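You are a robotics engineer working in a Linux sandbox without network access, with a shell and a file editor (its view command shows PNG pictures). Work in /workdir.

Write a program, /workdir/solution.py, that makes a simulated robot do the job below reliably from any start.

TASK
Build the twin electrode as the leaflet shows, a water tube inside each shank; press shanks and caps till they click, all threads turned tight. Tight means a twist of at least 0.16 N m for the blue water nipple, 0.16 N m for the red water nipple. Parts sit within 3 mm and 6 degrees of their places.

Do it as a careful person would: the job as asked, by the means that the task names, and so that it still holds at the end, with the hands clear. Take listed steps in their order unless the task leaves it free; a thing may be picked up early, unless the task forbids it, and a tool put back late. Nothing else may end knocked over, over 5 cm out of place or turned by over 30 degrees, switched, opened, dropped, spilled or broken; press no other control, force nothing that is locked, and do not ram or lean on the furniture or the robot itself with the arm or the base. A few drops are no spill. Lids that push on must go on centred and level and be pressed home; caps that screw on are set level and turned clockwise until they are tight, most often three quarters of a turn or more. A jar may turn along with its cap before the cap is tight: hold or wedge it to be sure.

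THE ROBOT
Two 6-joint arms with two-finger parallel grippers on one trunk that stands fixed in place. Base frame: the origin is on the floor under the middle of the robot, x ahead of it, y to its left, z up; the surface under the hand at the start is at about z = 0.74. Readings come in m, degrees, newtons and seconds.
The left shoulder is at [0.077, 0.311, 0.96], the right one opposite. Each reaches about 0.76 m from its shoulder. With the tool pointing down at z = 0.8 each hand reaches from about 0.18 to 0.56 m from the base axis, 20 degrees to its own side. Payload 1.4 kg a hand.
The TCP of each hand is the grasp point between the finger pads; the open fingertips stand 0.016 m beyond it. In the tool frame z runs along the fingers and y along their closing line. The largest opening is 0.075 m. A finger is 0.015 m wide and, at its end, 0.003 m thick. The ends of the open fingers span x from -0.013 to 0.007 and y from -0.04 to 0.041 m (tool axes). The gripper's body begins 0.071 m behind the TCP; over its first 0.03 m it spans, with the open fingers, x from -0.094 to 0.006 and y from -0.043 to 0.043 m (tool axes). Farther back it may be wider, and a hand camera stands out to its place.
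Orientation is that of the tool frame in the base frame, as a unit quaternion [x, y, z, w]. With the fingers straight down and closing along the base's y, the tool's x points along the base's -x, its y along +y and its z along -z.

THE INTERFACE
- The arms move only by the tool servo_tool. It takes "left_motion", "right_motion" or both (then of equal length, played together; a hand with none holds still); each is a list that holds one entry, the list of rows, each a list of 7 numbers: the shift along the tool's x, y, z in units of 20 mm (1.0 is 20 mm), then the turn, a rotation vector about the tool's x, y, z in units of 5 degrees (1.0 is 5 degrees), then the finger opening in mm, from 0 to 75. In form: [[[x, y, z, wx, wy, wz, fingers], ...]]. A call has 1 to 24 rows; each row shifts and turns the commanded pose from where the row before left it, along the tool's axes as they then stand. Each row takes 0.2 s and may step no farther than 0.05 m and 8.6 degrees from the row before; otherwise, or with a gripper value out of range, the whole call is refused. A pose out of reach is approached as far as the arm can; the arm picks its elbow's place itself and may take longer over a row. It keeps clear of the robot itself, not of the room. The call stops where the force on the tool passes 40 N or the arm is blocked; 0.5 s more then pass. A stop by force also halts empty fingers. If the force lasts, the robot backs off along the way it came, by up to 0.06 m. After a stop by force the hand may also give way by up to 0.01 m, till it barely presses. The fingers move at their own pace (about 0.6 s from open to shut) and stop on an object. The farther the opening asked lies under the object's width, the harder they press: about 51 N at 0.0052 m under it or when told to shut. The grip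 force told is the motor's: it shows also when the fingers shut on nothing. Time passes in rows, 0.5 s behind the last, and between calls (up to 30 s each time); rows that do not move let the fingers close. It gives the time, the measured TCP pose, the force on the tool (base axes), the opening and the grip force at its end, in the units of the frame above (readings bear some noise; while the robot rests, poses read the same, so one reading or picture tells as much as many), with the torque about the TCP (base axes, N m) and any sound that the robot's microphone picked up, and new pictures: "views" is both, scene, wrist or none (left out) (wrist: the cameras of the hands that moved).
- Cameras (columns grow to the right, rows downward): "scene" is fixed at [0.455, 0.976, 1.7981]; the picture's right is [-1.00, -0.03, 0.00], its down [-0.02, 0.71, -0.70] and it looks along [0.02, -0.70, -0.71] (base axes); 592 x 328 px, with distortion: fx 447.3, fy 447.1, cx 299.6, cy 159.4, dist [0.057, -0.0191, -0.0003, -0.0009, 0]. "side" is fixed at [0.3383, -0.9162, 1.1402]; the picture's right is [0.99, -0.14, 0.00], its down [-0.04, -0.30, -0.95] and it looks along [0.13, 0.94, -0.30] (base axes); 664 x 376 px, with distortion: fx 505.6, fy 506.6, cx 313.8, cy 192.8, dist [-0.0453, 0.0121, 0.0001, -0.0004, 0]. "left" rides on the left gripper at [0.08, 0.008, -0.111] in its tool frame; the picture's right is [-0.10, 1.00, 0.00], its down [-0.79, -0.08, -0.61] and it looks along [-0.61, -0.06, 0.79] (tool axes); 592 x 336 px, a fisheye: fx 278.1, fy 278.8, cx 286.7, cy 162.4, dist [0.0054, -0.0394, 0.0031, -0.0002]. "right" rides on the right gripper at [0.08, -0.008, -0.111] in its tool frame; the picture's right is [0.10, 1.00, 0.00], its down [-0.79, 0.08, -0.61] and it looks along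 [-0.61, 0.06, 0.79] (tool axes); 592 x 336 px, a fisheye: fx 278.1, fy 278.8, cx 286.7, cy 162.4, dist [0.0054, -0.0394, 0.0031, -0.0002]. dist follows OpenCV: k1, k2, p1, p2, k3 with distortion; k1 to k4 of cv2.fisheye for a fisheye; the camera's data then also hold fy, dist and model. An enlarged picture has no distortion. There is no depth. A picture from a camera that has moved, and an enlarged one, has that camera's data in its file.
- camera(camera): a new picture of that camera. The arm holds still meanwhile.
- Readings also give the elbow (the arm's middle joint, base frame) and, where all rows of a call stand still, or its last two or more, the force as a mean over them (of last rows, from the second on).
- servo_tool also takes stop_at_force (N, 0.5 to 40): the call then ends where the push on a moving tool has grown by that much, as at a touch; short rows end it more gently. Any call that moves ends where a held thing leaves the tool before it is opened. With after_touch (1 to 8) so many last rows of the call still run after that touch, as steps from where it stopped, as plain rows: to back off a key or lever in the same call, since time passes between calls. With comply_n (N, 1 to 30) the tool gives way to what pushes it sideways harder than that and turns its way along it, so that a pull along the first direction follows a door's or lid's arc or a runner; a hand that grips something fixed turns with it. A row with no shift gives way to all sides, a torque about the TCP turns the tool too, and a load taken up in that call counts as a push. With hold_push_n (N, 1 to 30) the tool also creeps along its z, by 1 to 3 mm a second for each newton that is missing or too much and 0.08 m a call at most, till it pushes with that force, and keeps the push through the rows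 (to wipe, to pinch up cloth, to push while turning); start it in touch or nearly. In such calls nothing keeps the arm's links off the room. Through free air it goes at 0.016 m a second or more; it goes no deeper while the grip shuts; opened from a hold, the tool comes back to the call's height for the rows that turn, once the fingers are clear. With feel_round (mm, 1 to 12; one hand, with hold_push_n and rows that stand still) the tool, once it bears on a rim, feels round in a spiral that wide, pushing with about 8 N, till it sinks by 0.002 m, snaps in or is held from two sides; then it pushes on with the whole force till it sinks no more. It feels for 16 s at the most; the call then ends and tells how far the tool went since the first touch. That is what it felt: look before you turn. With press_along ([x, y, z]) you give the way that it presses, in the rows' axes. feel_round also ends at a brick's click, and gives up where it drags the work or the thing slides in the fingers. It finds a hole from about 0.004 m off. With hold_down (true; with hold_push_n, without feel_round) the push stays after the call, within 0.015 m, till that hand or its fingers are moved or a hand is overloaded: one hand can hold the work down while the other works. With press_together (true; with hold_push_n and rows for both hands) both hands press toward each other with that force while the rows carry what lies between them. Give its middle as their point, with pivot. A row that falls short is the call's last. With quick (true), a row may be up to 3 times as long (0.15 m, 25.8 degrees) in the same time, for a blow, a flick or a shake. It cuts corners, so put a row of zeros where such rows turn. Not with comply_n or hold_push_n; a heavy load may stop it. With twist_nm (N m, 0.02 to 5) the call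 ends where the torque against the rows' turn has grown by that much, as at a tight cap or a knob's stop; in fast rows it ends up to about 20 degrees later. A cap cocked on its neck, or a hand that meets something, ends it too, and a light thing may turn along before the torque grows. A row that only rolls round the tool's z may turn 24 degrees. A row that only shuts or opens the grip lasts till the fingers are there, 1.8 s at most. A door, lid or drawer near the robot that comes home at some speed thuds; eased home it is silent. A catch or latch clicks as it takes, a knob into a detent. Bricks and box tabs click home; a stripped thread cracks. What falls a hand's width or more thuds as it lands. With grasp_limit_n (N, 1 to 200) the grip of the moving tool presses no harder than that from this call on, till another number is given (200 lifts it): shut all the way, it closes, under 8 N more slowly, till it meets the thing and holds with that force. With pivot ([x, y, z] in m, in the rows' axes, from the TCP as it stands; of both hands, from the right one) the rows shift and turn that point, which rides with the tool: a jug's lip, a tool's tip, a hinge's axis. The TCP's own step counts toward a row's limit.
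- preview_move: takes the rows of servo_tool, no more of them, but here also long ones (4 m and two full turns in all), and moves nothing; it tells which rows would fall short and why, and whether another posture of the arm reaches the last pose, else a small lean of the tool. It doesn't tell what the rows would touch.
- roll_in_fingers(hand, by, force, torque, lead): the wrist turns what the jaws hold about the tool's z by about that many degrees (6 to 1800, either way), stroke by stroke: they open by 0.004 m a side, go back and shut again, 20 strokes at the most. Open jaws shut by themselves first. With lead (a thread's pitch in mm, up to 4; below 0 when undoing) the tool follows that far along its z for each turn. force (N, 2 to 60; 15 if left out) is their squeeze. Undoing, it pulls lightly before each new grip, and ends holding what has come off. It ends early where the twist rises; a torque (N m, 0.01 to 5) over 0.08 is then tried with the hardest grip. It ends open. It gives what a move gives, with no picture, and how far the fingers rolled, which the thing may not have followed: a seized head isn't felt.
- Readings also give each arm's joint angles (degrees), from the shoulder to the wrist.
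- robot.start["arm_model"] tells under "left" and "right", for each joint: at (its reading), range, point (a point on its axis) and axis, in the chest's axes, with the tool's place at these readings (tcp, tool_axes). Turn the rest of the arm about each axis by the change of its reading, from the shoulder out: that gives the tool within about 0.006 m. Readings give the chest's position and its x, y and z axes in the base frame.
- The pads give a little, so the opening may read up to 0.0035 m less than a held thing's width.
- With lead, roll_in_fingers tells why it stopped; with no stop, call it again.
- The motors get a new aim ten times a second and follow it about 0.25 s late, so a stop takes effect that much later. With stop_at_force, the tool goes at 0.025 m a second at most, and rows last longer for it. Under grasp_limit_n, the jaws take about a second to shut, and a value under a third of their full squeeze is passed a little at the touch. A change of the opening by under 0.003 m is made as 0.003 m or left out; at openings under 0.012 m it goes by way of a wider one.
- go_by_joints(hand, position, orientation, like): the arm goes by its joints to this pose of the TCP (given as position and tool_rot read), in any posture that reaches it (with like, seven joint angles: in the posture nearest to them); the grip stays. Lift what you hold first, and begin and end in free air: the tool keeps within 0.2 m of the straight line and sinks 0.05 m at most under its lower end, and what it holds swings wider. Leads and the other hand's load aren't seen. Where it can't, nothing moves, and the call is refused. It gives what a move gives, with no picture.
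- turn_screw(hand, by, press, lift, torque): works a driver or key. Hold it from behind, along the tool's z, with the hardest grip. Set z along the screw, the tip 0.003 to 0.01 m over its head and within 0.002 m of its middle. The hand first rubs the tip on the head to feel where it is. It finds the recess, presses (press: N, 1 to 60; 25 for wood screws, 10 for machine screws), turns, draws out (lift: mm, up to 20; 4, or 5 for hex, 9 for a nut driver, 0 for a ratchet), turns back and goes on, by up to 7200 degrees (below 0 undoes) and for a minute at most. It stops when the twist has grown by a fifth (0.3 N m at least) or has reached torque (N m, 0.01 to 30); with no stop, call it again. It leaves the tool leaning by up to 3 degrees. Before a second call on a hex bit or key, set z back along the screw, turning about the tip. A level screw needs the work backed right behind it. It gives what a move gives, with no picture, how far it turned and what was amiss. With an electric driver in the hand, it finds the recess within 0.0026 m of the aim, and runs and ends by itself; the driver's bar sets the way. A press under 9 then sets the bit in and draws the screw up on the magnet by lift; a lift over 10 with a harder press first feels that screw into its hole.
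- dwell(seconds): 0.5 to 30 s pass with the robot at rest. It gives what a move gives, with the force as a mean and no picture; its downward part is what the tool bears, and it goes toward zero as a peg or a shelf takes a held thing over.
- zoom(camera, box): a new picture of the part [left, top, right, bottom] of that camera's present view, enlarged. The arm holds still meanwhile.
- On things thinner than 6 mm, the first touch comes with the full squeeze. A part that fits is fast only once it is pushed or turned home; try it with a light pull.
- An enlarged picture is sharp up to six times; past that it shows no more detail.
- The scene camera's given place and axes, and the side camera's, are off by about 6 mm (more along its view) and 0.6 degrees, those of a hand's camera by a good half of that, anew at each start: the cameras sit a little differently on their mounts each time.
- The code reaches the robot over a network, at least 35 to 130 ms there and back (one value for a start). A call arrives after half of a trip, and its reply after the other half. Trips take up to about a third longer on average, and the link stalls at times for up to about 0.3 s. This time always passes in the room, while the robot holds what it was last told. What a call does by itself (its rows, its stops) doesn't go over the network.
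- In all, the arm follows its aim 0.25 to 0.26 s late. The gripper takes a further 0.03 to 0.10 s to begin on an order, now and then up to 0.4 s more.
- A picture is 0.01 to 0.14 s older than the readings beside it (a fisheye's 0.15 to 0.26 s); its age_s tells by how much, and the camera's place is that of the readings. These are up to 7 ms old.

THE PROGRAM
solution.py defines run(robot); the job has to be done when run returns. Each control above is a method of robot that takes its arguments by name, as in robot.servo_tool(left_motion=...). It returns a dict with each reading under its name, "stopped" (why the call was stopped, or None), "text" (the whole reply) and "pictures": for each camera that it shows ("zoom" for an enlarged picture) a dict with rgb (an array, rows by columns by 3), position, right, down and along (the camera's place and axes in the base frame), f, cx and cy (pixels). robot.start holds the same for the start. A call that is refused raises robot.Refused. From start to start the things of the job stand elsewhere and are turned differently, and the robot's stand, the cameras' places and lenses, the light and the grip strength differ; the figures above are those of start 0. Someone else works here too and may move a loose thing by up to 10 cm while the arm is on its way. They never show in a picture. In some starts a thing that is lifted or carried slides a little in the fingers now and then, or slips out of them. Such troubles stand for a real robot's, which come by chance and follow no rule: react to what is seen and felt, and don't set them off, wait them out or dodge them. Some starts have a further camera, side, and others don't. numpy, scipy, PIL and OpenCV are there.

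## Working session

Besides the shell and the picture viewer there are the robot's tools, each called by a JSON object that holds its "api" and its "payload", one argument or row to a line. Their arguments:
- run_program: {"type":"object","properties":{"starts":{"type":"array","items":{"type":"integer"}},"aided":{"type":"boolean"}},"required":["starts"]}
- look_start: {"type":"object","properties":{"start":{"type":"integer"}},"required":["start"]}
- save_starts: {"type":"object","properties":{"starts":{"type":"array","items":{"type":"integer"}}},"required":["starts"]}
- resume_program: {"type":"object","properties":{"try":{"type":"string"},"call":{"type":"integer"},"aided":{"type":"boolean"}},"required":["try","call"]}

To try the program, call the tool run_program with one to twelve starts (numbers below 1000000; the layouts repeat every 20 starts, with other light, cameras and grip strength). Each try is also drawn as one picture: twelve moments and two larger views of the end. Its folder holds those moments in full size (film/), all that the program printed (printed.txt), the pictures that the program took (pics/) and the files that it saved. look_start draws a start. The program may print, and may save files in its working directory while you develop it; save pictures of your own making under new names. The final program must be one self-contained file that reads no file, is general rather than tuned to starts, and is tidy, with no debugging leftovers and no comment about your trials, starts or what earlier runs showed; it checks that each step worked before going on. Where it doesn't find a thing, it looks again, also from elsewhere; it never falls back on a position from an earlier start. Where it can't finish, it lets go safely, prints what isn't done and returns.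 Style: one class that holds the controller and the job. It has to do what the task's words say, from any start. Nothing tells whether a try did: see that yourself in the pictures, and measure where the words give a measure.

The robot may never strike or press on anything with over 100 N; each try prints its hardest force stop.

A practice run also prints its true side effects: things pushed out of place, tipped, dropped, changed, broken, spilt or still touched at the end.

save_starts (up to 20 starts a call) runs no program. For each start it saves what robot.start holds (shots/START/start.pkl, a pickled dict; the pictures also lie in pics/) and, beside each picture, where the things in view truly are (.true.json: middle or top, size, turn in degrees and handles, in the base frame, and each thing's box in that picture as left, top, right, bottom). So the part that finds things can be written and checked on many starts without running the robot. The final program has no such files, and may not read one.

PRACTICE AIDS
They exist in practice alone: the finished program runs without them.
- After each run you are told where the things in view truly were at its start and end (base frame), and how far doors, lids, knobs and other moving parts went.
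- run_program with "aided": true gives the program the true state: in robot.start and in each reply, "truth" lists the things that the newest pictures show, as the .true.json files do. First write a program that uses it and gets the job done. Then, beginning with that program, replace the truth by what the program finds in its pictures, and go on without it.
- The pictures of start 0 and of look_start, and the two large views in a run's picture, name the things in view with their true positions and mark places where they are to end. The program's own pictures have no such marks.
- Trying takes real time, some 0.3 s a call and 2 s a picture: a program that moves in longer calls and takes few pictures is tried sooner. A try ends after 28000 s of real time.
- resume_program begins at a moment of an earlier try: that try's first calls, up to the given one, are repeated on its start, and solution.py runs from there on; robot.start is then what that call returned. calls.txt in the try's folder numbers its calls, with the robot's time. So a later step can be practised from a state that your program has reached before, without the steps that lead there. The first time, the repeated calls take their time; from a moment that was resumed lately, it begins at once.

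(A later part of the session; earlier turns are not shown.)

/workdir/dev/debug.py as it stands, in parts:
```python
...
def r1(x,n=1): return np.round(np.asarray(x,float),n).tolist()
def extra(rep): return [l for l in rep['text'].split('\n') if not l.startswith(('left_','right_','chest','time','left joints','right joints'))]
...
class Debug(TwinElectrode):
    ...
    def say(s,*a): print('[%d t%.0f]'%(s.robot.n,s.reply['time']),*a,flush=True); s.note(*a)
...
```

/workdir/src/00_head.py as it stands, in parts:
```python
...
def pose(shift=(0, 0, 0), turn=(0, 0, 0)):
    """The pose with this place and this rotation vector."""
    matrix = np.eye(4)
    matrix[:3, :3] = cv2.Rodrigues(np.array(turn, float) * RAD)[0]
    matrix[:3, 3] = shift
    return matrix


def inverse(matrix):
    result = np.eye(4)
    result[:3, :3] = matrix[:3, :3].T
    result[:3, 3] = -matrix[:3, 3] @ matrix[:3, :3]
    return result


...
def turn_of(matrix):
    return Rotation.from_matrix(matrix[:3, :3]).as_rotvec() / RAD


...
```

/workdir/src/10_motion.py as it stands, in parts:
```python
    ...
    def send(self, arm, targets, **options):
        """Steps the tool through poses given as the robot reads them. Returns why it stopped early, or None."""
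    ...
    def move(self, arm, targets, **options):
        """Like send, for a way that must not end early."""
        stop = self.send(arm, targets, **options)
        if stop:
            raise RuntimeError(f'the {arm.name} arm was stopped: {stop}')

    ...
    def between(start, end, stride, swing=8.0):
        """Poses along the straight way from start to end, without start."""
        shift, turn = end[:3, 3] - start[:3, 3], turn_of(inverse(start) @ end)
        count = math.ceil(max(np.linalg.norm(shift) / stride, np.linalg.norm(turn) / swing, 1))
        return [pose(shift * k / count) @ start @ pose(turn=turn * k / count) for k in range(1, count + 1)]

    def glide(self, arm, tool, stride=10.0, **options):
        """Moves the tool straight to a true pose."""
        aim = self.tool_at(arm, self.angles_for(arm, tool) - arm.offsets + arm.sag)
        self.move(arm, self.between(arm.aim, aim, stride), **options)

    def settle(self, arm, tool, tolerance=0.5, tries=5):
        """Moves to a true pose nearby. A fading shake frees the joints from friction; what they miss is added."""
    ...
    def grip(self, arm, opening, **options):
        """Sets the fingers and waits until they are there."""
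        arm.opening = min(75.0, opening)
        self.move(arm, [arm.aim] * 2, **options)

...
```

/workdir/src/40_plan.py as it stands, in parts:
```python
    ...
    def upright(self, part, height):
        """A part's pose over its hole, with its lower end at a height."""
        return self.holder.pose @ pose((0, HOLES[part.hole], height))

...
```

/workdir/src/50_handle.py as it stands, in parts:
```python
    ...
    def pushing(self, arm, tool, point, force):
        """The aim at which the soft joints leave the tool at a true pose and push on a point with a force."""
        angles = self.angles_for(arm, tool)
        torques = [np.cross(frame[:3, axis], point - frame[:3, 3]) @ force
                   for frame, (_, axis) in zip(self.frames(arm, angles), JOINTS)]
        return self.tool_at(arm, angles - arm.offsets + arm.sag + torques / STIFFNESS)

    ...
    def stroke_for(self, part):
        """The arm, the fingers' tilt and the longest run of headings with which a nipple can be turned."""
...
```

```bash
cd /workdir; cat src/30_find.py src/40_plan.py
```

```text
    # ------------------------------------------------------------------ finding the loose things

    @staticmethod
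    def colours(rgb):
        """For each colour of the job, how well each pixel fits it. The green table sets the white balance."""
        logs = np.log(cv2.GaussianBlur(rgb.astype(np.float32), (0, 0), 0.7) + 8)
        green = (logs[..., 1] > logs[..., 0] + 0.15) & (logs[..., 1] > logs[..., 2] + 0.03)
        logs -= np.median(logs[green], axis=0) if green.mean() > 0.03 else np.float32([4.65, 4.99, 4.79])
        tones = np.dstack([logs[..., 0] - logs[..., 1], logs[..., 2] - logs[..., 1], logs[..., 1]])
        return {name: sum(np.exp(-0.5 * (((tones - np.float32(mean)) / np.float32(spread)) ** 2).sum(2))
                          / np.float32(16 * np.prod(spread) * len(shades)) for mean, spread in shades)
                for name, shades in SHADES.items()}

    def paint(self, view, shape, place, canvas, corner=(0, 0), floor=0.0):
        """Fills what a shape covers in a view, each piece with its number from 1 on."""
        pieces = [apply(place, corners) for _, corners in shape.pieces]
        depths = [apply(inverse(view.pose), corners)[:, 2] for corners in pieces]
        for index in np.argsort([-depth.mean() for depth in depths]):
            if depths[index].min() > 15:
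                pixels = self.pixels(view, np.maximum(pieces[index], (-np.inf, -np.inf, floor))) - corner
                cv2.fillConvexPoly(canvas, cv2.convexHull(np.int32(pixels * 4)), int(index) + 1, shift=2)
        return canvas

    def evidence(self, view):
        """A reduced copy of a view, with maps of how much each pixel speaks for each colour of a loose thing."""
        height, width = view.rgb.shape[:2]
        middle = self.on_level(view, (width / 2, height / 2), 0)
        grain = min(np.linalg.norm(middle - view.pose[:3, 3]), 1500) / view.f
        scale = min(1.0, grain / 0.7)
        rgb = cv2.resize(view.rgb, None, fx=scale, fy=scale, interpolation=cv2.INTER_AREA)
        small = Record(pose=view.pose, f=view.f * scale, centre=(view.centre + 0.5) * scale - 0.5, grain=grain / scale)
        fits = self.colours(rgb)
        veiled, fixed = np.zeros((2, *rgb.shape[:2]), np.uint8)
        for hand in view.hands:
            self.paint(small, hand.shape, hand.pose, veiled)
        for ball in view.balls:
            depth = apply(inverse(view.pose), ball[:3])[2]
            if depth > 2 * ball[3]:
                cv2.circle(veiled, np.int32(self.pixels(small, ball[:3])), int(ball[3] * small.f / depth), 1, -1)
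        for thing in [self.holder, self.trunk] + [part for part in self.parts if part.state != 'loose']:
            self.paint(small, thing.shape, thing.pose, fixed)
        small.veiled, small.fixed = (cv2.dilate(mask, np.ones((5, 5))) > 0 for mask in (veiled, fixed))
        small.table = fits['table'] > 0.5 * sum(fit for name, fit in fits.items() if name != 'table') + 0.01
        small.maps = {}
        for name, fit in fits.items():
            rival = fits['table'] + 0.15 * np.max([other for key, other in fits.items() if key != name], axis=0)
            weight = np.clip(np.log((fit + 0.02) / (rival + 0.02)), -1.5, 2.0)
            small.maps[name] = np.float32(np.where(small.veiled, 0, np.where(small.fixed, -0.1, weight)))
        return small

    @staticmethod
    def resting_pose(part, place, heading, tilt):
        """A part's pose on the table with its middle over a place, its axis swung by tilt toward heading."""
        turn = pose(turn=(0, 0, heading)) @ pose(turn=(0, tilt, 0))
        lowest = min(apply(turn, corners)[:, 2].min() for _, corners in part.shape.pieces)
        return pose((*(place - apply(turn, part.shape.centre))[:2], -lowest)) @ turn

    def try_pose(self, small, part, place, slide, floor=0.0):
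        """Slides a part's picture by up to slide pixels to where the colours speak for it most."""
        outline = self.pixels(small, apply(place, part.shape.skin))
        corner = np.floor(outline.min(0)).astype(int) - 1
        size = np.ceil(outline.max(0)).astype(int) + 2 - corner
        if size.max() > 500:
            return Record(score=0.0)
        labels = self.paint(small, part.shape, place, np.zeros(size[::-1], np.uint8), corner, floor)
        names = [colour for colour, _ in part.shape.pieces]
        shift = np.float32([[1, 0, slide[0] - corner[0]], [0, 1, slide[1] - corner[1]]])
        score = sum(cv2.matchTemplate(cv2.warpAffine(small.maps[name], shift, size + 2 * slide, flags=cv2.INTER_NEAREST),
                                      np.float32([0] + [n == name for n in names])[labels], cv2.TM_CCORR)
                    for name in sorted(set(names)))
        step = np.array(np.unravel_index(score.argmax(), score.shape))[::-1] - slide
        middle = apply(place, part.shape.centre)
        moved = self.on_level(small, self.pixels(small, middle) + step, middle[2]) - middle
        return Record(part=part, pose=pose(moved) @ place, score=float(score.max()), floor=floor)

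    def candidates(self, small, part, known):
        """The best pose of a part at each patch of its colour; known keeps what was worked out before."""
        patches = cv2.morphologyEx(np.uint8(small.maps[part.colour] > 0.7), cv2.MORPH_OPEN, np.ones((3, 3)))
        patches = cv2.morphologyEx(patches, cv2.MORPH_CLOSE, np.ones((3, 3)))
        for left, top, width, height, area in cv2.connectedComponentsWithStats(patches)[2][1:]:
            key = part.model, left, top, width, height, area
            if key not in known:
                known[key] = Record(score=0.0)
                place = self.on_level(small, (left + width / 2, top + height / 2), part.width / 2)
                pixel = np.linalg.norm(place - small.pose[:3, 3]) / small.f
                around = np.s_[max(0, top - 10):top + height + 10, max(0, left - 10):left + width + 10]
                if (0.08 < area * pixel ** 2 / part.area < 8 and small.table[around].mean() > 0.08
                        and min(np.linalg.norm(place - shoulder) for shoulder in SHOULDERS.values()) < 850):
                    slide = np.int32(np.maximum((width, height), part.shape.radius / pixel) * 0.55)
                    step = min(15, round(400 / part.shape.radius))
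                    poses = [self.resting_pose(part, place, heading, tilt) for tilt in part.tilts
                             for heading in range(0, 360 if tilt else 180 if part.kind == 'block' else 1, step)]
                    known[key] = max((self.try_pose(small, part, at, slide) for at in poses), key=lambda f: f.score)
            yield known[key]

    def detect(self, view):
        """The loose things in a view: always the one that explains most of what is still unexplained."""
        small = self.evidence(view)
        models = {part.model: part for part in self.blocks + self.parts if part.state == 'loose'}
        found, known = [], {}
        for _ in range(20):
            options = [option for part in models.values() for option in self.candidates(small, part, known)]
            best = max(options, key=lambda option: option.score, default=None)
            if best is None or best.score * small.grain ** 2 < 60:
                break
            covered = self.judge(small, best)
            best.score = 0.0
            if best.quality and best.part.kind == 'block':
                foot = best.pose @ pose((0, 0, 4))
                tubes = [self.try_pose(small, part, foot, np.int32([3, 3]), 21) for part in models.values()
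                         if part.kind == 'tube']
                tube = max(tubes, key=lambda option: option.score, default=None)
                if tube and tube.score * small.grain ** 2 > 60:
                    covered |= self.judge(small, tube)
                    tube.pose, tube.quality = foot, min(tube.whole, best.quality)
                    found.append(tube)
            if best.plausible:
                found.append(best)
                small.fixed |= covered
                for weights in small.maps.values():
                    weights[covered] = -0.1
        return [item for item in found if item.quality > 0], small

    def judge(self, small, option):
        """Rates a pose by how well it is filled, set off from the table and in full view; returns what it covers."""
        margin = 30
        size = np.add(small.table.shape, 2 * margin)
        labels = self.paint(small, option.part.shape, option.pose, np.zeros(size, np.uint8), (-margin, -margin),
                            option.floor)
        distance = cv2.distanceTransform(np.uint8(labels == 0), cv2.DIST_L2, 3) * small.grain
        open_view, table, fixed = (np.pad(mask, margin) for mask in (~small.veiled, small.table, small.fixed))
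        body, rim = labels > 0, (distance > 2.5) & (distance < 7)
        shown = (body & open_view & ~fixed).sum()
        filled = option.score / max(shown, 1)
        apart = (rim & table).sum() / max((rim & open_view & ~fixed).sum(), 1)
        option.whole = float(open_view[distance < 3].mean() > 0.97)
        option.plausible = filled > 0.6 and apart > 0.55
        option.quality = option.plausible * option.whole * min(filled, 1.5) * (shown / body.sum()) ** 2
        return (distance < 2.5)[margin:-margin, margin:-margin]


    # ------------------------------------------------------------------ choosing grips

    def upright(self, part, height):
        """A part's pose over its hole, with its lower end at a height."""
        return self.holder.pose @ pose((0, HOLES[part.hole], height))

    @staticmethod
    def hover(part):
        """The height from which a part is lowered into its place."""
        return max(part.gates[0], HOLDER_TOP) + 16

    def strain(self, arm, *tools):
        """A cost that rises as the joints near their ends at any of some poses, or of some arrays of poses."""
        slack = np.min([self.slack(arm, tool) for tool in tools], axis=0)
        return np.where(slack > 2, 20 / (np.abs(slack) + 1), np.inf)

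    def crowding(self, room, tool, opening):
        """A cost that rises as the open hand, coming along its axis to a pose, nears an obstacle."""
        gap = self.clearance(room, tool, opening)
        if gap > 1:
            gap = min(gap + 2, *(self.clearance(room, tool @ pose((0, 0, -back)), opening) for back in (18, APPROACH)))
        return 8 / gap if gap > 1 else math.inf

    def holds_from(self, arm, part, tools, costs, tilts):
        """The holds within reach among tool poses whose TCP is on a part's axis, drawn back to clear the table."""
        rise = tools[:, 2]
        lowest = rise[:, 3] + 16 * rise[:, 2] - 6 * np.abs(rise[:, 0]) - (part.width / 2 + 5) * np.abs(rise[:, 1])
        depths = np.maximum(part.depth, (1.2 - lowest) / np.maximum(-rise[:, 2], 0.1))
        tools = tools.copy()
        tools[:, :3, 3] -= depths[:, None] * tools[:, :3, 2]
        costs = (costs + 0.3 * (depths - part.depth) + 5 * np.abs(rise[:, 1])
                 + self.strain(arm, tools, tools @ pose((0, 0, -APPROACH)), pose((0, 0, 15)) @ tools))
        usable = (costs < np.inf) & (depths < 15.5) & (rise[:, 2] < -0.5)
        return [Record(arm=arm, tool=tools[k], cost=costs[k], tilt=tilts[k]) for k in np.flatnonzero(usable)]

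    def square_holds(self, arm, part, place):
        """The holds that shut squarely on a part at a pose."""
        tilts = np.tile(TILTS, 24)
        tools = place @ pose((0, 0, part.hold)) @ euler('ZY', range(0, 360, 15), 180 - np.array(TILTS))
        return self.holds_from(arm, part, tools, ((tilts - 18) / 50) ** 2, tilts)

    def rough_holds(self, arm, part):
        """The holds that are good enough to shift a part; the fingers may turn it as they shut."""
        axis, holds = part.pose[:3, 2], []
        turns = euler('ZYZ', bearing(axis) + np.arange(0, 360, 12), 180 - np.r_[-24, -12, 0, 10, 18:55:3],
                      (0, -15, 15, -30, 30, -45, 45, -65, 65, -90, 90))
        skews = np.arcsin(np.minimum(1, np.abs(turns[:, :3, 1] @ axis))) / RAD
        most = 25 if abs(axis[2]) > 0.9 else 60 if part.length > 60 else 90
        for height in (part.hold, part.length - 16, 10) if part.kind == 'shank' else (part.hold,):
            costs = np.where(skews <= most, np.minimum(skews / 15, 4), np.inf) + 1.5 * (height != part.hold)
            holds += self.holds_from(arm, part, pose(apply(part.pose, (0, 0, height))) @ turns, costs, skews)
        return holds

    def best_hold(self, part, place, holds):
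        """The cheapest of some holds once the surroundings are counted in, with the opening that suits them."""
        rooms = {name: self.obstacles(arm, [part]) for name, arm in self.arms.items()}
        best = Record(total=math.inf)
        for hold in sorted(holds, key=lambda hold: hold.cost):
            if hold.cost + 2.5 > best.total:
                break
            if self.clearance(rooms[hold.arm.name], hold.tool, part.width + 6) < 1:
                continue
            skin = apply(inverse(hold.tool) @ place, part.shape.skin)
            for opening in np.minimum(part.width + np.array([6, 11, 18, 30, 45]), 75):
                play = min(self.distance(self.hand_shape(opening), skin + (0, 0, back)) for back in (0, 10))
                if play > 2:
                    total = hold.cost + 12 / min(play, 9) + self.crowding(rooms[hold.arm.name], hold.tool, opening)
                    if total < best.total:
                        best, hold.total, hold.opening = hold, total, opening
                    if total == math.inf or play > 8:
                        break
        return best

    def setting(self, arm, part, in_hand):
        """The best way to set in a part that is held like this: its cost and the part's turn about its axis."""
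        room, turns = self.obstacles(arm, [part]), np.arange(0, 360, 10)
        heights = np.linspace(self.hover(part), part.seat + 5 * (part.kind == 'nipple'), 3)
        tools = np.array([self.upright(part, height) @ euler('ZY', turns, [0]) @ inverse(in_hand) for height in heights])
        costs, best = self.strain(arm, *tools, tools[-1] @ pose((0, 0, -APPROACH))), (math.inf, 0)
        for k in np.argsort(costs):
            if costs[k] + 0.5 < best[0]:
                crowding = max(self.crowding(room, tool, part.width + 10) for tool in tools[:, k])
                best = min(best, (costs[k] + crowding, turns[k]))
        return best

    def useful_holds(self, part, place, known):
        """The holds of a part at a pose with which it can also be set in; known keeps the costs of setting in."""
        holds = [hold for arm in self.arms.values() for hold in self.square_holds(arm, part, place)]
        for hold in holds:
            key = hold.arm.name, hold.tilt
            if key not in known:
                known[key] = self.setting(hold.arm, part, inverse(hold.tool) @ place)[0]
            hold.cost += known[key]
        return [hold for hold in holds if hold.cost < math.inf]

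    def free_spots(self, part):
        """Places before the holder where a part can lie in any direction, each with a cost."""
        room = self.obstacles(self.arms['left'], [part])
        spots = apply(self.holder.pose, list(itertools.product(range(-240, -79, 32), range(-360, 361, 40), [0])))
        gaps = [np.linalg.norm(spot[:2] - room.points[:, :2], axis=1).min() - part.length / 2 for spot in spots]
        return [(spot, 20 / (gap - 15)) for spot, gap in zip(spots, gaps) if gap > 20 and spot[0] > 220]

    def better_place(self, part, hold, known):
        """The tool pose at which to lay down a held part so that it can then be taken and set in, or None."""
        arm, middle = hold.arm, apply(part.pose, part.shape.centre) * (1, 1, 0)
        across = np.cross(hold.tool[:3, 1], (0, 0, 1))
        heading = bearing(across * (1 if across @ part.pose[:3, 2] > 0 else -1))
        tilt = 0 if part.pose[2, 2] > 0.9 else max(part.tilts[0], 90)
        options = []
        for (spot, cost), turn in itertools.product(self.free_spots(part), range(-180, 180, 30)):
            tool = about(middle, spot - middle, (0, 0, turn)) @ hold.tool
            cost += np.linalg.norm(spot - middle) / 250 + self.strain(arm, tool, tool @ pose((0, 0, -APPROACH)))
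            if cost < math.inf:
                place = self.resting_pose(part, spot, heading + turn, tilt)
                onward = min((option.cost for option in self.useful_holds(part, place, known)), default=20)
                options.append((cost + onward, tool, place))
        room, best, found = self.obstacles(arm, [part]), math.inf, None
        for cost, tool, place in sorted(options, key=lambda option: option[0])[:150]:
            cost += self.crowding(room, tool, hold.opening + 6) if cost + 3 < best else math.inf
            if cost + 2 < best:
                onward = self.best_hold(part, place, self.useful_holds(part, place, known))
                cost += min(onward.total - onward.cost, 10) if onward.total < math.inf else 10
                best, found = (cost, tool) if cost < best else (best, found)
        return found

    def plan(self, part):
        """How to take a part: a hold, whose stage says where to lay it down first if it can't go straight in."""
        known = {}
        hold = self.best_hold(part, part.pose, self.useful_holds(part, part.pose, known))
        hold.stage = None
        if hold.total > 14:
            holds = [hold for arm in self.arms.values() for hold in self.rough_holds(arm, part)]
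            rough = self.best_hold(part, part.pose, holds)
            if rough.total < hold.total - 4:
                rough.stage = self.better_place(part, rough, known)
                hold = hold if rough.stage is None else rough
        return hold
```

```bash
cd /workdir; cat src/50_handle.py src/90_run.py dev/debug.py dev/tail_x.py dev/build.py dev/pv.py dev/ed.py
```

```text
    # ------------------------------------------------------------------ taking and laying down

    def last_look(self, arm, part):
        """Fits a part once more from just before it. Returns whether it still lies there."""
        view = self.look(arm.name, apply(part.pose, part.shape.centre), part.shape.radius + 22)
        up = np.abs(part.pose[2, :3])
        loose = [self.loosen(part, 4 - 3.5 * up, (0.5 + 4.5 * up) * (1, 1, 0.01))]
        self.snap(loose, [view], part, 7, (-6, -3, 0, 3, 6))
        return self.refine(loose, [view], [part])[0, 0] > 0.4

    def take(self, part, hold):
        """Grips a part and lifts it clear."""
        arm, before = hold.arm, part.pose
        arm.opening = hold.opening
        self.travel(arm, hold.tool @ pose((0, 0, -APPROACH)))
        self.grip(arm, hold.opening)
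        if not self.last_look(arm, part):
            raise RuntimeError(f'the {part.name} is not where it was seen')
        grip_point = (0, 0, apply(inverse(before), hold.tool[:3, 3])[2])
        tool = pose(apply(part.pose, grip_point) - apply(before, grip_point)) @ hold.tool
        self.settle(arm, tool @ pose((0, 0, -14)), 1.2, 3)
        self.glide(arm, tool, 4)
        self.close_on(arm, part, 30)
        self.glide(arm, pose((0, 0, 26 if part.kind == 'tube' else 15)) @ arm.pose, 5)

    def close_on(self, arm, part, force):
        """Shuts the fingers on a part and reckons how it then lies in the hand."""
        self.grip(arm, 0, grasp_limit_n=force)
        if arm.width < part.width - 5:
            raise RuntimeError(f'the fingers missed the {part.name}')
        held = inverse(arm.pose) @ part.pose
        square = np.cross(held[:3, 2], unit(held[:3, 2] * (1, 0, 1))) / RAD
        point = apply(held, (0, 0, -held[:3, 3] @ held[:3, 2]))
        part.in_hand = about(point, (0, -point[1], 0), square) @ held
        arm.load = part

    def let_go(self, arm, play=10):
        """Opens the fingers a little and draws them back."""
        part, arm.load = arm.load, None
        self.grip(arm, max(arm.width, part.width if part else 0) + play)
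        self.glide(arm, arm.pose @ pose((0, 0, -APPROACH)), 8)

    def lay_down(self, arm, tool):
        """Puts the held part back on the table, with the tool at the pose for that."""
        self.travel(arm, pose((0, 0, 20)) @ tool)
        self.settle(arm, pose((0, 0, 6)) @ tool, 1.5, 2)
        self.glide(arm, pose((0, 0, -2)) @ tool, 2)
        self.let_go(arm, 14)

    # ------------------------------------------------------------------ setting in

    def base_of(self, part):
        """The mounted part that a part goes onto, or None if it goes into the holder."""
        kind = {'dust cap': 'nipple', 'shank': 'tube', 'sleeve': 'shank', 'cap': 'shank'}.get(part.kind)
        return next((other for other in self.parts if other.kind == kind and other.hole == part.hole), None)

    def watch(self, arm, target):
        """Takes an arm to where its camera sees a target past the other hand, and from another side than that one."""
        other, room, options = self.other(arm), self.obstacles(arm), []
        hands = [Record(shape=self.hand_shape(other.width), pose=other.pose)]
        first = unit(target - self.camera_pose(other.name)[:3, 3])
        points = np.vstack([ring(15, z, sides=8) for z in (-14, -6, 2, 10)]) + target
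        for turn, dip, distance in itertools.product(range(-75, 76, 15), (50, 62, 73), (220, 270, 330, 400, 480, 570)):
            tool = self.viewpoint(arm, target, self.outward(arm, target) + turn, dip, distance, 20)
            cost = self.strain(arm, tool)
            if cost < math.inf:
                eye = self.camera_pose(arm.name, tool)[:3, 3]
                seen = self.in_sight(eye, points, hands, room.balls[:6], self.things()).mean()
                options.append((cost + distance / 120 + 6 * (unit(target - eye) @ first) ** 2 - 10 * seen, tool))
        for _, tool in sorted(options, key=lambda option: option[0]):
            if self.clearance(room, tool, 75, arm=arm) > 28:
                arm.opening = 75.0
                self.travel(arm, tool)
                self.grip(arm, 75)
                return [arm.name]
        return [name for name in self.cameras if name not in HANDS]

    def measure(self, part, cameras, reach):
        """Fits a part, what it goes onto and the holder to pictures from several sides. Returns how well it fits."""
        base = self.base_of(part)
        target = apply(part.pose, (0, 0, min(part.length, 40) / 4))
        views = [self.look(name, target, 55) for name in cameras]
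        things = [self.holder, part] + ([base] if base else [])
        loose = [self.loosen(view, 1.5, 0.3) for view in views]
        loose += [self.loosen(part, 3, (5, 5, 0.01))] + [self.loosen(thing, 0.5, (1, 1, 0.01)) for thing in things[2:]]
        self.snap(loose, views, part, reach, (-5, 0, 5))
        return self.refine(loose, views, things, (14, 10, 6, 4, 3, 2))

    def pushing(self, arm, tool, point, force):
        """The aim at which the soft joints leave the tool at a true pose and push on a point with a force."""
        angles = self.angles_for(arm, tool)
        torques = [np.cross(frame[:3, axis], point - frame[:3, 3]) @ force
                   for frame, (_, axis) in zip(self.frames(arm, angles), JOINTS)]
        return self.tool_at(arm, angles - arm.offsets + arm.sag + torques / STIFFNESS)

    def off_centre(self, part, gate):
        """How far a part's axis misses, at a height, the middle of what it has to pass there."""
        base = self.base_of(part)
        middle = apply(base.pose, (0, 0, base.length)) if gate > HOLDER_TOP else self.upright(part, gate)[:3, 3]
        foot, axis = part.pose[:3, 3], part.pose[:3, 2]
        return (foot + axis * (gate - foot[2]) / axis[2] - middle) * (1, 1, 0)

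    def set_in(self, arm, part):
        """Lowers the held part into its place, watched by both hands' cameras."""
        cost, turn = self.setting(arm, part, part.in_hand)
        if cost == math.inf:
            raise RuntimeError(f'the {part.name} can not be set in as it is held')

        def tool_for(height, gate):
            offset = part.pose[:3, 3] - self.off_centre(part, gate) - part.pose[:3, 2] * (part.pose[2, 3] - gate)
            return pose((*offset[:2], height)) @ pose(turn=turn_of(self.holder.pose) + (0, 0, turn)) @ inverse(part.in_hand)

        def measure(reach):
            shares = self.measure(part, cameras, reach)
            if shares[:, 1].max() < 0.45:
                raise RuntimeError(f'the {part.name} is not made out in the hand')
            part.in_hand = inverse(arm.pose) @ part.pose

        self.travel(arm, self.upright(part, self.hover(part)) @ pose(turn=(0, 0, turn)) @ inverse(part.in_hand))
        self.grip(arm, 0)
        cameras = [arm.name] + self.watch(self.other(arm), self.upright(part, part.gates[0] + 8)[:3, 3])
        measure(8)
        for gate in part.gates:
            for attempt in range(6):
                for _ in range(4):
                    self.settle(arm, tool_for(gate + 4, gate))
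                    measure(2)
                    if np.linalg.norm(self.off_centre(part, gate)) < 0.6:
                        break
                self.lower(arm, tool_for(gate - 8, gate))
                measure(3)
                if part.pose[2, 3] < gate - 2.2:
                    break
            else:
                raise RuntimeError(f'the {part.name} does not go in')
        self.lower(arm, tool_for(part.seat - 4, part.gates[-1]), stop_at_force=8)
        measure(3)
        return cameras

    def lower(self, arm, tool, **options):
        """Moves slowly to a true pose that may be blocked, shaking a little so that nothing sticks."""
        start, end = self.angles_for(arm, arm.aim), self.angles_for(arm, tool) - arm.offsets + arm.sag
        way = self.between(arm.aim, self.tool_at(arm, end), 2.0)
        way = [self.tool_at(arm, self.angles_for(arm, step) + SHAKE * 0.35 * (-1) ** k) for k, step in enumerate(way)]
        self.send(arm, way + [self.tool_at(arm, end)] * 2, **options)

    def regrip(self, part):
        """Takes a part that stands in its place with the fingers as upright as the reach allows."""
        holds = [hold for arm in self.arms.values() for hold in self.square_holds(arm, part, part.pose)]
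        for hold in holds:
            hold.cost += ((hold.tilt - 10) / 12) ** 2
        hold = self.best_hold(part, part.pose, holds)
        hold.arm.opening = hold.opening
        self.travel(hold.arm, hold.tool @ pose((0, 0, -APPROACH)))
        self.settle(hold.arm, hold.tool @ pose((0, 0, -14)), 1.2, 3)
        self.glide(hold.arm, hold.tool, 4)
        self.close_on(hold.arm, part, 200)
        return hold.arm

    def press(self, arm, part, force):
        """Pushes the held part straight down with a force and eases off again. Returns whether it clicked."""
        tool, point = arm.pose, apply(part.pose, (0, 0, part.hold))
        way = [self.pushing(arm, tool, point, (0, 0, -push)) for push in np.linspace(0, force, 14)]
        self.send(arm, way + [way[-1]] * 2)
        self.note('pressed', r1(arm.force), r1(arm.pose[:3, 3] - tool[:3, 3]), r1(turn_of(inverse(tool) @ arm.pose)))
        clicked = 'click' in self.reply['text']
        self.send(arm, way[::-2] + [way[0]] * 2)
        return clicked

    def stroke_for(self, part):
        """The arm, the fingers' tilt and the longest run of headings with which a nipple can be turned."""
        best, headings = Record(merit=0), np.arange(180, -180, -6)
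        for arm, tilt in itertools.product(self.arms.values(), (10, 18, 26, 34, 42)):
            around = headings + self.outward(arm, part.pose[:3, 3])
            grips = pose((0, 0, part.hold)) @ euler('ZY', around, [180 - tilt]) @ pose((0, 0, -part.depth))
            tools, room = pose((*part.pose[:2, 3], part.seat)) @ grips, self.obstacles(arm, [part])
            free = [slack > 6 and self.clearance(room, pose((0, 0, 4)) @ tool, part.width + 10) > 4
                    for slack, tool in zip(self.slack(arm, tools), tools)]
            for usable, run in itertools.groupby(range(len(free)), free.__getitem__):
                run = list(run)[:25]
                if usable and len(run) * (70 - tilt) > best.merit:
                    best = Record(merit=len(run) * (70 - tilt), arm=arm, grips=grips[run], tilt=tilt)
        return best

def run(robot):
    TwinElectrode(robot).build()
import pickle, time, traceback, os
np.set_printoptions(precision=1, suppress=True, linewidth=200)
def r1(x,n=1): return np.round(np.asarray(x,float),n).tolist()
def extra(rep): return [l for l in rep['text'].split('\n') if not l.startswith(('left_','right_','chest','time','left joints','right joints'))]
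class Spy:
    def __init__(s,robot,dbg): s._r=robot; s._d=dbg; s.start=robot.start; s.Refused=robot.Refused; s.n=0
    def __getattr__(s,name):
        f=getattr(s._r,name)
        def call(**k):
            r=f(**k); s.n+=1; d=s._d
            if r.get('truth'): d.take_truth(r['truth'])
            d.calls.append((s.n,name,k,{a:b for a,b in r.items() if a not in('pictures','truth')}))
            if name!='zoom' and extra(r): d.note('  <',' | '.join(extra(r))[:200])
            return r
        return call
class Debug(TwinElectrode):
    def __init__(s,robot,saved=None):
        s.calls=[]; s.metas=[]; s.true={}; s.notes=[]; s.t0=time.time(); s.c0=time.process_time(); s.marks={}
        if saved:
            s.robot=Spy(robot,s); z=pickle.load(open(f'/workdir/runs/{saved[0]}/mark_{saved[1]}.pkl','rb')); s.robot.n=z.pop('n'); s.__dict__.update(z); s.hand_shapes={}
            s.holder.shape=s.holder_shape(); return
        super().__init__(Spy(robot,s))
        s.take_truth(robot.start.get('truth',[]))
    def mark(s,label):
        for c in s.cameras.values(): c.lens={**c.lens,'rgb':np.zeros((*c.lens['rgb'].shape[:2],0))}
        z={k:v for k,v in s.__dict__.items() if k not in('robot','calls','metas','notes','t0','c0','marks','hand_shapes')}; z['n']=s.robot.n
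        s.reply={k:v for k,v in s.reply.items() if k!='pictures'}; z['reply']=s.reply
        pickle.dump(z,open(f'mark_{s.robot.n}.pkl','wb')); s.note('MARK',label)
    def take_truth(s,things):
        if isinstance(things,dict): things=things.get('things',[])
        for t in things:
            c=np.array(t['centre'])*1000-TABLE; L=t['size'][2]*1000
            T=pose(c,(0,0,t['yaw']))@pose(turn=(0,t.get('tilt',0),0))@pose((0,0,-L/2)); name=t['name']
            if name in('spatter sleeve','welding cap'):
                name="shank's "+name.replace('spatter ',''); ks=[k for k in s.true if k.endswith(name)]; d=[np.linalg.norm(s.true[k].c-c) for k in ks]
                if len(ks)<2 and (not ks or d[0]>20): name=('long ','short ')[len(ks)]+name
                else:
                    held=[a.load.name for a in s.arms.values() if a.load and a.load.name in ks] if hasattr(s,'arms') else []
                    name=ks[int(np.argmin(d))] if min(d)<20 or not held else held[0]
            s.true[name]=Record(pose=T,c=c,raw=t,n=s.robot.n if hasattr(s,'robot') else 0)
    def say(s,*a): print('[%d t%.0f]'%(s.robot.n,s.reply['time']),*a,flush=True); s.note(*a)
    def note(s,*a): s.notes.append('[%d t%.0f] '%(s.robot.n,s.reply['time'])+' '.join(str(x) for x in a))
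    def view_of(s,name,picture):
        v=super().view_of(name,picture); v.n=s.robot.n
        v.meta=dict(n=v.n,camera=name,f=v.f,centre=v.centre,pose=v.pose,angles=v.angles,given=s.given_pose(picture),tag=getattr(s,'tag',''),
            hands=[(s.arms[h].width,k.pose) for h,k in zip(HANDS,v.hands)],balls=v.balls,holder=s.holder.pose,
            parts={p.name:(p.state,p.pose) for p in s.parts},blocks=[b.pose for b in s.blocks],true={k:(t.pose,t.n) for k,t in s.true.items()})
        s.metas.append(v.meta); return v
    def refine(s,loose,views,things,*a,**k):
        r=super().refine(loose,views,things,*a,**k)
        for v in views:
            if hasattr(v,'meta'): v.meta['fit']=(v.pose,{t.name:t.pose for t in things if hasattr(t,'name')})
        return r
    def frame(s):
        """truth -> robot frame, from the holder"""
        return getattr(s,'truth_frame',np.eye(4))
    def use_truth(s):
        ks=[k for k in s.true if k.endswith('block')]
        for b,k in zip(s.blocks,ks): b.pose=s.frame()@pose(s.true[k].c*(1,1,0),(0,0,s.true[k].raw['yaw']))
        for p in s.parts:
            if p.name in s.true and p.state=='loose': p.pose=s.frame()@s.true[p.name].pose
    def where(s,p,T=None):
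        """a part's place over its hole"""
        T=inverse(s.upright(p,0))@(p.pose if T is None else T); return '%s lean %s'%(r1(T[:3,3]),r1(T[:2,2]/RAD))
    def truly(s,p):
        t=s.true[p.name]; return 'true[%d] '%t.n+s.where(p,s.frame()@t.pose)
    def state(s):
        return dict(holder=s.holder.pose,offsets={h:a.offsets for h,a in s.arms.items()},errors={n:c.error for n,c in s.cameras.items()},mounts={n:c.mount for n,c in s.cameras.items()},
                    sightings=s.sightings,parts={p.name:(p.state,p.pose) for p in s.parts},blocks=[b.pose for b in s.blocks])
    def dump(s):
        pickle.dump(dict(calls=s.calls,metas=s.metas,state=s.state(),true={k:t.pose for k,t in s.true.items()}),open('log.pkl','wb')); open('notes.txt','w').write('\n'.join(s.notes)+'\n')
        print('real %.0f s, cpu %.0f s, sim %.0f s, calls %d, pics %d'%(time.time()-s.t0,time.process_time()-s.c0,s.reply['time'],s.robot.n,len(s.metas)))
SAVED=None
def run(robot):
    d=Test(robot,SAVED)
    try: d.main()
    except Exception: print(traceback.format_exc()[-700:]); d.note(traceback.format_exc())
    d.dump()
class Verbose(Debug):
    def measure(s,p,cams,reach):
        w=s.where(p); sh=super().measure(p,cams,reach); b=s.base_of(p); a=s.arms.get(cams[0])
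        s.note(p.kind,'was',w[:w.index('lean')],'is',s.where(p),'base '+s.where(b) if b else '',r1(sh.T.ravel()*100,0),s.truly(p) if p.name in s.true and s.true[p.name].n>=s.robot.n-1 else '','F',r1(a.force,0) if a else ''); return sh
    def close_on(s,a,p,f):
        super().close_on(a,p,f); s.note('closed',p.name,'width',a.width,'in hand',r1(p.in_hand[:3,3]),r1(p.in_hand[:3,2],2))
    def last_look(s,a,p):
        r=super().last_look(a,p); s.note('last look',r,r1(p.moved)); return r
class Test(Verbose):
    def main(s):
        for a in s.arms.values(): s.rest(a)
        s.find_holder(); s.sight_holder('scene',10); s.use_truth()
        for a in s.arms.values(): s.calibrate_arm(a)
        s.truth_frame=s.holder.pose@pose((-525,0,0)); s.use_truth(); s.mark('calibrated')
        p=s.parts[0]; h=s.plan(p); a=h.arm; s.note('plan',a.name,h.tilt,h.opening)
        s.take(p,h); cams=s.set_in(a,p); s.let_go(a); s.measure(p,cams,3); s.mark('released')
        k=s.stroke_for(p); a=k.arm; s.note('stroke',a.name,k.tilt,len(k.grips))
        at=pose(p.pose[:3,3]); a.opening=p.width+10
        s.travel(a,at@k.grips[0]@pose((0,0,-APPROACH))); s.settle(a,at@k.grips[0]@pose((0,0,-14)),1.2,3); s.glide(a,at@k.grips[0],4)
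        for i in range(14):
            at=pose(p.pose[:3,3]); s.grip(a,0,grasp_limit_n=15); m0=a.moment[2]; w=a.width
            stop=s.send(a,[s.pushing(a,at@g,p.pose[:3,3],(0,0,-3)) for g in k.grips],twist_nm=0.25)
            s.note('stroke',i,'w',w,a.width,'M',m0,r1(a.moment,2),'F',r1(a.force),'heading',r1(turn_of(a.pose@inverse(at@k.grips[0]))))
            if stop: s.mark('stopped'); break
            s.glide(a,a.pose); s.grip(a,p.width+10); s.move(a,[s.pushing(a,at@g,p.pose[:3,3],(0,0,0)) for g in k.grips[::-1]])
            s.measure(p,[c for c in cams if c!=a.name],2); s.mark('stroke')
"""python3 dev/build.py [tail]  -> solution.py (with a dev tail) or the final text"""
import sys,glob
def text(tail=None):
    s=''.join(open(f).read() for f in sorted(glob.glob('/workdir/src/*.py')))
    if tail: s+='\n\n'+open('/workdir/dev/debug.py').read()+'\n\n'+open(f'/workdir/dev/tail_{tail}.py').read()
    return s
if __name__=='__main__':
    s=text(sys.argv[1] if len(sys.argv)>1 else None); compile(s,'solution.py','exec'); open('/workdir/solution.py','w').write(s); print(len(s.splitlines()),'lines')
"""python3 dev/pv.py RUN calls... : pictures with the fitted outlines (cyan: guess, magenta: fit)"""
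from off import *
def pic(r,i,size=None):
    d=r.d; v=r.view(i); m=v.meta; im=v.rgb[:,:,::-1].copy(); d.holder.pose=m['holder']
    for p in d.parts: p.state,p.pose=m['parts'][p.name]
    for b,T in zip(d.blocks,m['blocks']): b.pose=T
    if 'fit' in m:
        by={t.name:t for t in [d.holder]+d.parts}; ts=[by[k] for k in m['fit'][1] if k in by]
        for t in ts[-2:]:
            if t.pose is not None and t is not d.holder and not os.environ.get('NOGUESS'): dots(im,d.edges(v,t)[1],(255,255,0),.6)
        v.pose=m['fit'][0]
        for t in ts: t.pose=m['fit'][1][t.name]
        for t in ts: dots(im,d.edges(v,t)[1],(255,0,255),1.1)
    return cv2.resize(im,None,fx=size/im.shape[1],fy=size/im.shape[1],interpolation=cv2.INTER_AREA) if size else im
if __name__=='__main__':
    r=Run(sys.argv[1]); ns=[m['n'] for m in r.metas]; I=[]
    for a in sys.argv[2:]:
        if a.startswith('-'): I+=range(len(ns)+int(a),len(ns))
        elif ':' in a: lo,hi=map(int,a.split(':')); I+=[i for i,n in enumerate(ns) if lo<=n<=hi]
        else: I.append(ns.index(int(a)))
    cols=min(len(I),4 if len(I)!=6 else 3) if len(I)<13 else 6; size=int(os.environ.get('SIZE',min(500,1440//cols)))
    sheet([pic(r,i,size) for i in I],cols,labels=['%d %s'%(ns[i],r.metas[i]['camera']) for i in I])
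import re
def sub(f,a,b):
    f='/workdir/'+f; s=open(f).read(); assert s.count(a)==1,(f,a[:60],s.count(a)); open(f,'w').write(s.replace(a,b))
def method(f,name,new):
    """replace a whole method (with its decorator)"""
    f='/workdir/'+f; s=open(f).read(); m=re.search(r'(    @staticmethod\n)?    def %s\(.*?(?=\n    (def |@|# ---)|\Z)'%name,s,re.S); assert m,name
    open(f,'w').write(s[:m.start()]+(new.strip('\n')+'\n' if new.strip() else '')+s[m.end()+(0 if new.strip() else 1):]+('\n' if m.end()==len(s) else ''))
```

```bash
cd /workdir; ls runs/013_start0 | head -30; tail -32 runs/013_start0/notes.txt | cut -c1-220; cat dev/off.py
```

```text
calls.txt
film
film.png
log.pkl
mark_110.pkl
mark_118.pkl
mark_126.pkl
mark_134.pkl
mark_142.pkl
mark_150.pkl
mark_158.pkl
mark_166.pkl
mark_174.pkl
mark_182.pkl
mark_190.pkl
mark_192.pkl
mark_43.pkl
mark_98.pkl
notes.txt
pics
printed.txt
solution.py
[118 t179] nipple was [-2.4, -1.8, 48.4]  is [-2.7, -4.1, 47.6] lean [14.5, 8.9]  [76.0, 46.0] true[118] [0.0, -0.0, 47.0] lean [0.0, 0.0] F [-0.0, 0.0, 1.0]
[118 t179] MARK stroke
[121 t187] stroke 2 w 24.8 24.8 M 0.01 [0.0, 0.05, 0.08] F [-5.4, 0.9, 3.2] heading [-0.4, 0.7, -143.1]
[126 t196] nipple was [-2.7, -4.1, 47.6]  is [-4.9, -3.1, 47.1] lean [17.5, 9.7]  [78.0, 63.0] true[126] [0.0, 0.0, 46.0] lean [0.0, 0.0] F [1.0, 1.0, -1.0]
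[126 t196] MARK stroke
[129 t204] stroke 3 w 25.3 25.3 M -0.07 [-0.03, 0.1, 0.08] F [4.7, -1.0, 5.5] heading [0.2, 0.4, -143.1]
[134 t212] nipple was [-4.9, -3.1, 47.1]  is [-6.0, -1.8, 46.1] lean [19.2, 8.5]  [78.0, 66.0] true[134] [0.0, 0.0, 46.0] lean [0.0, 0.0] F [1.0, 0.0, -0.0]
[134 t212] MARK stroke
[137 t221] stroke 4 w 25.3 25.0 M -0.01 [-0.03, -0.03, 0.07] F [0.4, 0.2, 2.8] heading [-0.1, 0.1, -143.1]
[142 t229] nipple was [-6.0, -1.8, 46.1]  is [-5.9, -1.6, 44.9] lean [19.9, 8.1]  [78.0, 75.0] true[142] [-0.0, -0.0, 45.0] lean [0.0, 0.0] F [0.0, 0.0, 0.0]
[142 t229] MARK stroke
[145 t238] stroke 5 w 24.8 24.8 M -0.06 [-0.08, 0.14, 0.07] F [3.5, -1.0, 4.4] heading [0.5, -0.1, -143.2]
[150 t247] nipple was [-5.9, -1.6, 44.9]  is [-5.2, -1.2, 43.7] lean [18.1, 7.0]  [78.0, 66.0] true[150] [-0.0, -0.0, 45.0] lean [0.0, 0.0] F [-0.0, 0.0, -0.0]
[150 t247] MARK stroke
[153 t256] stroke 6 w 25.0 25.0 M -0.01 [0.06, 0.45, 0.05] F [9.8, -3.8, 3.4] heading [0.2, -0.2, -143.0]
[158 t265] nipple was [-5.2, -1.2, 43.7]  is [-4.3, -1.8, 43.2] lean [16.5, 10.1]  [78.0, 54.0] true[158] [0.0, 0.0, 44.0] lean [0.0, 0.0] F [0.0, 0.0, -0.0]
[158 t265] MARK stroke
[161 t273] stroke 7 w 25.3 25.0 M -0.05 [0.03, -0.06, 0.1] F [2.0, -1.1, 4.3] heading [0.2, -0.6, -143.4]
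[166 t282] nipple was [-4.3, -1.8, 43.2]  is [-5.1, -2.2, 43.3] lean [19.3, 12.3]  [78.0, 65.0] true[166] [0.0, -0.0, 43.0] lean [0.0, 0.0] F [0.0, -1.0, 0.0]
[166 t282] MARK stroke
[169 t291] stroke 8 w 25.0 24.8 M -0.02 [-0.09, 0.11, 0.08] F [4.3, -0.5, 4.3] heading [0.2, -0.5, -142.6]
[174 t300] nipple was [-5.1, -2.2, 43.3]  is [-5.2, -2.6, 42.5] lean [19.6, 13.3]  [79.0, 64.0] true[174] [0.0, -0.0, 43.0] lean [0.0, 0.0] F [0.0, -0.0, 0.0]
[174 t300] MARK stroke
[177 t309] stroke 9 w 25.0 24.8 M 0.02 [-0.14, 0.07, 0.22] F [-3.8, 2.8, 2.8] heading [0.4, -0.3, -142.5]
[182 t318] nipple was [-5.2, -2.6, 42.5]  is [-5.1, -2.6, 41.8] lean [19.3, 14.3]  [79.0, 63.0] true[182] [0.0, 0.0, 42.0] lean [0.0, 0.0] F [-1.0, -0.0, -1.0]
[182 t318] MARK stroke
[185 t327] stroke 10 w 25.3 25.3 M 0.0 [-0.03, 0.18, 0.2] F [6.9, -2.8, 6.1] heading [0.4, 1.3, -142.4]
[190 t335] nipple was [-5.1, -2.6, 41.8]  is [-5.1, -2.3, 41.3] lean [19.4, 13.9]  [78.0, 63.0] true[190] [0.0, 0.0, 42.0] lean [0.0, 0.0] F [0.0, -0.0, 1.0]
[190 t335] MARK stroke
[192 t338]   < stopped in row 18 (left hand): the held thing left the tool; the commanded pose is now the measured one
[192 t342] stroke 11 w 24.8 8.5 M -0.05 [-0.03, 0.2, 0.02] F [-6.4, 3.0, 0.4] heading [-2.9, 5.0, -99.0]
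[192 t342] MARK stopped
"""offline access to a run: rebuilds the controller and its views"""
import sys,pickle,glob,types,time,numpy as np,cv2,os
sys.path.insert(0,'/workdir/dev'); import build
S=types.ModuleType('S'); exec(compile(build.text()+'\n'+open('/workdir/dev/debug.py').read(),'S','exec'),S.__dict__)
globals().update({k:v for k,v in S.__dict__.items() if not k.startswith('__')})
def fake(st):
    r=types.SimpleNamespace(start=pickle.load(open(f'/workdir/shots/{st%20}/start.pkl','rb')),Refused=Exception); return S.Debug(r)
class Run:
    def __init__(s,name):
        s.dir=f'/workdir/runs/{name}/'; s.log=pickle.load(open(s.dir+'log.pkl','rb')); s.metas=s.log['metas']; s.st=int(name.split('start')[1]); s.d=fake(s.st); s.restore(s.log['state'])
        s.files=sorted(glob.glob(s.dir+'pics/*_zoom.png'),key=lambda f:int(os.path.basename(f).split('_')[0]))[-len(s.metas):]
    def restore(s,z):
        d=s.d; d.holder.pose=z['holder']
        for h,a in d.arms.items(): a.offsets=z['offsets'][h]
        for n,c in d.cameras.items():
            if n in z['errors']: c.error=z['errors'][n]; c.mount=z['mounts'][n]
    def view(s,i,recal=False):
        m=s.metas[i]; d=s.d; rgb=cv2.imread(s.files[i])[:,:,::-1].copy()
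        lab=cv2.cvtColor(rgb.astype(np.float32)/255,cv2.COLOR_RGB2Lab)*np.float32([.8,1,1])
        v=Record(camera=m['camera'],rgb=rgb,lab=cv2.GaussianBlur(lab,(0,0),.8),f=m['f'],centre=m['centre'],angles=m['angles'],pose=m['pose'],balls=m['balls'],hands=[Record(shape=d.hand_shape(w),pose=p) for w,p in m['hands']],n=m['n'],meta=m)
        if recal:
            a=d.arms.get(v.camera); tool=d.tool_at(a,v.angles+a.offsets) if a else None; v.pose=d.camera_pose(v.camera,tool)
            if a: v.hands[HANDS.index(v.camera)].pose=tool
        return v
def dots(im,px,col,r=.8):
    for u in px:
        if np.abs(u).max()<1e4: cv2.circle(im,(int(u[0]*16),int(u[1]*16)),int(r*16),col,-1,cv2.LINE_AA,4)
def overlay(d,v,things,cols=((0,255,255),(255,0,255),(255,255,0)),im=None):
    im=v.rgb[:,:,::-1].copy() if im is None else im
    for k,t in enumerate(things): dots(im,d.edges(v,t)[1],cols[min(k,len(cols)-1)])
    return im
def sheet(ims,cols,out='/workdir/dev/t.png',sc=1,labels=None):
    ims=[cv2.resize(i,None,fx=sc,fy=sc,interpolation=cv2.INTER_AREA) if sc!=1 else i for i in ims]
    H=max(i.shape[0] for i in ims); W=max(i.shape[1] for i in ims); o=np.zeros((H*((len(ims)+cols-1)//cols),W*cols,3),np.uint8)
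    for k,i in enumerate(ims):
        i=np.ascontiguousarray(i)
        if labels: cv2.putText(i,str(labels[k]),(3,14),0,.45,(0,255,255),1)
        o[k//cols*H:k//cols*H+i.shape[0],k%cols*W:k%cols*W+i.shape[1]]=i
    cv2.imwrite(out,o)
```

```bash
cd /workdir; cat > dev/tail_x.py <<'E'
SAVED=('013_start0',190)
class Test(Verbose):
    def main(s):
        p=s.parts[0]; p.pose=s.upright(p,42)
        k=s.stroke_for(p); a=k.arm; at=pose(p.pose[:3,3]+(0,0,1))
        s.settle(a,at@k.grips[0],1,3)
        for f,tw in ((20,.2),(25,.2),(30,.2),(30,.3),(40,.4),(200,.6),(200,2)):
            s.grip(a,0,grasp_limit_n=f); s.say('force',f,tw,'w',a.width,s.reply[a.name+'_grasp_force'],'M',r1(a.moment,2))
            way=[s.pushing(a,at@g,p.pose[:3,3],(0,0,-2)) for g in k.grips]
            stop=s.send(a,way[:16],twist_nm=tw)
            s.say(' M',r1(a.moment,2),'F',r1(a.force),'heading',r1(turn_of(a.pose@inverse(at@k.grips[0]))),extra(s.reply))
            s.glide(a,a.pose); s.grip(a,p.width+10); s.move(a,s.between(a.aim,way[0],5)); s.settle(a,at@k.grips[0],1,2)
E
python3 dev/build.py x
```

```text
1385 lines
```

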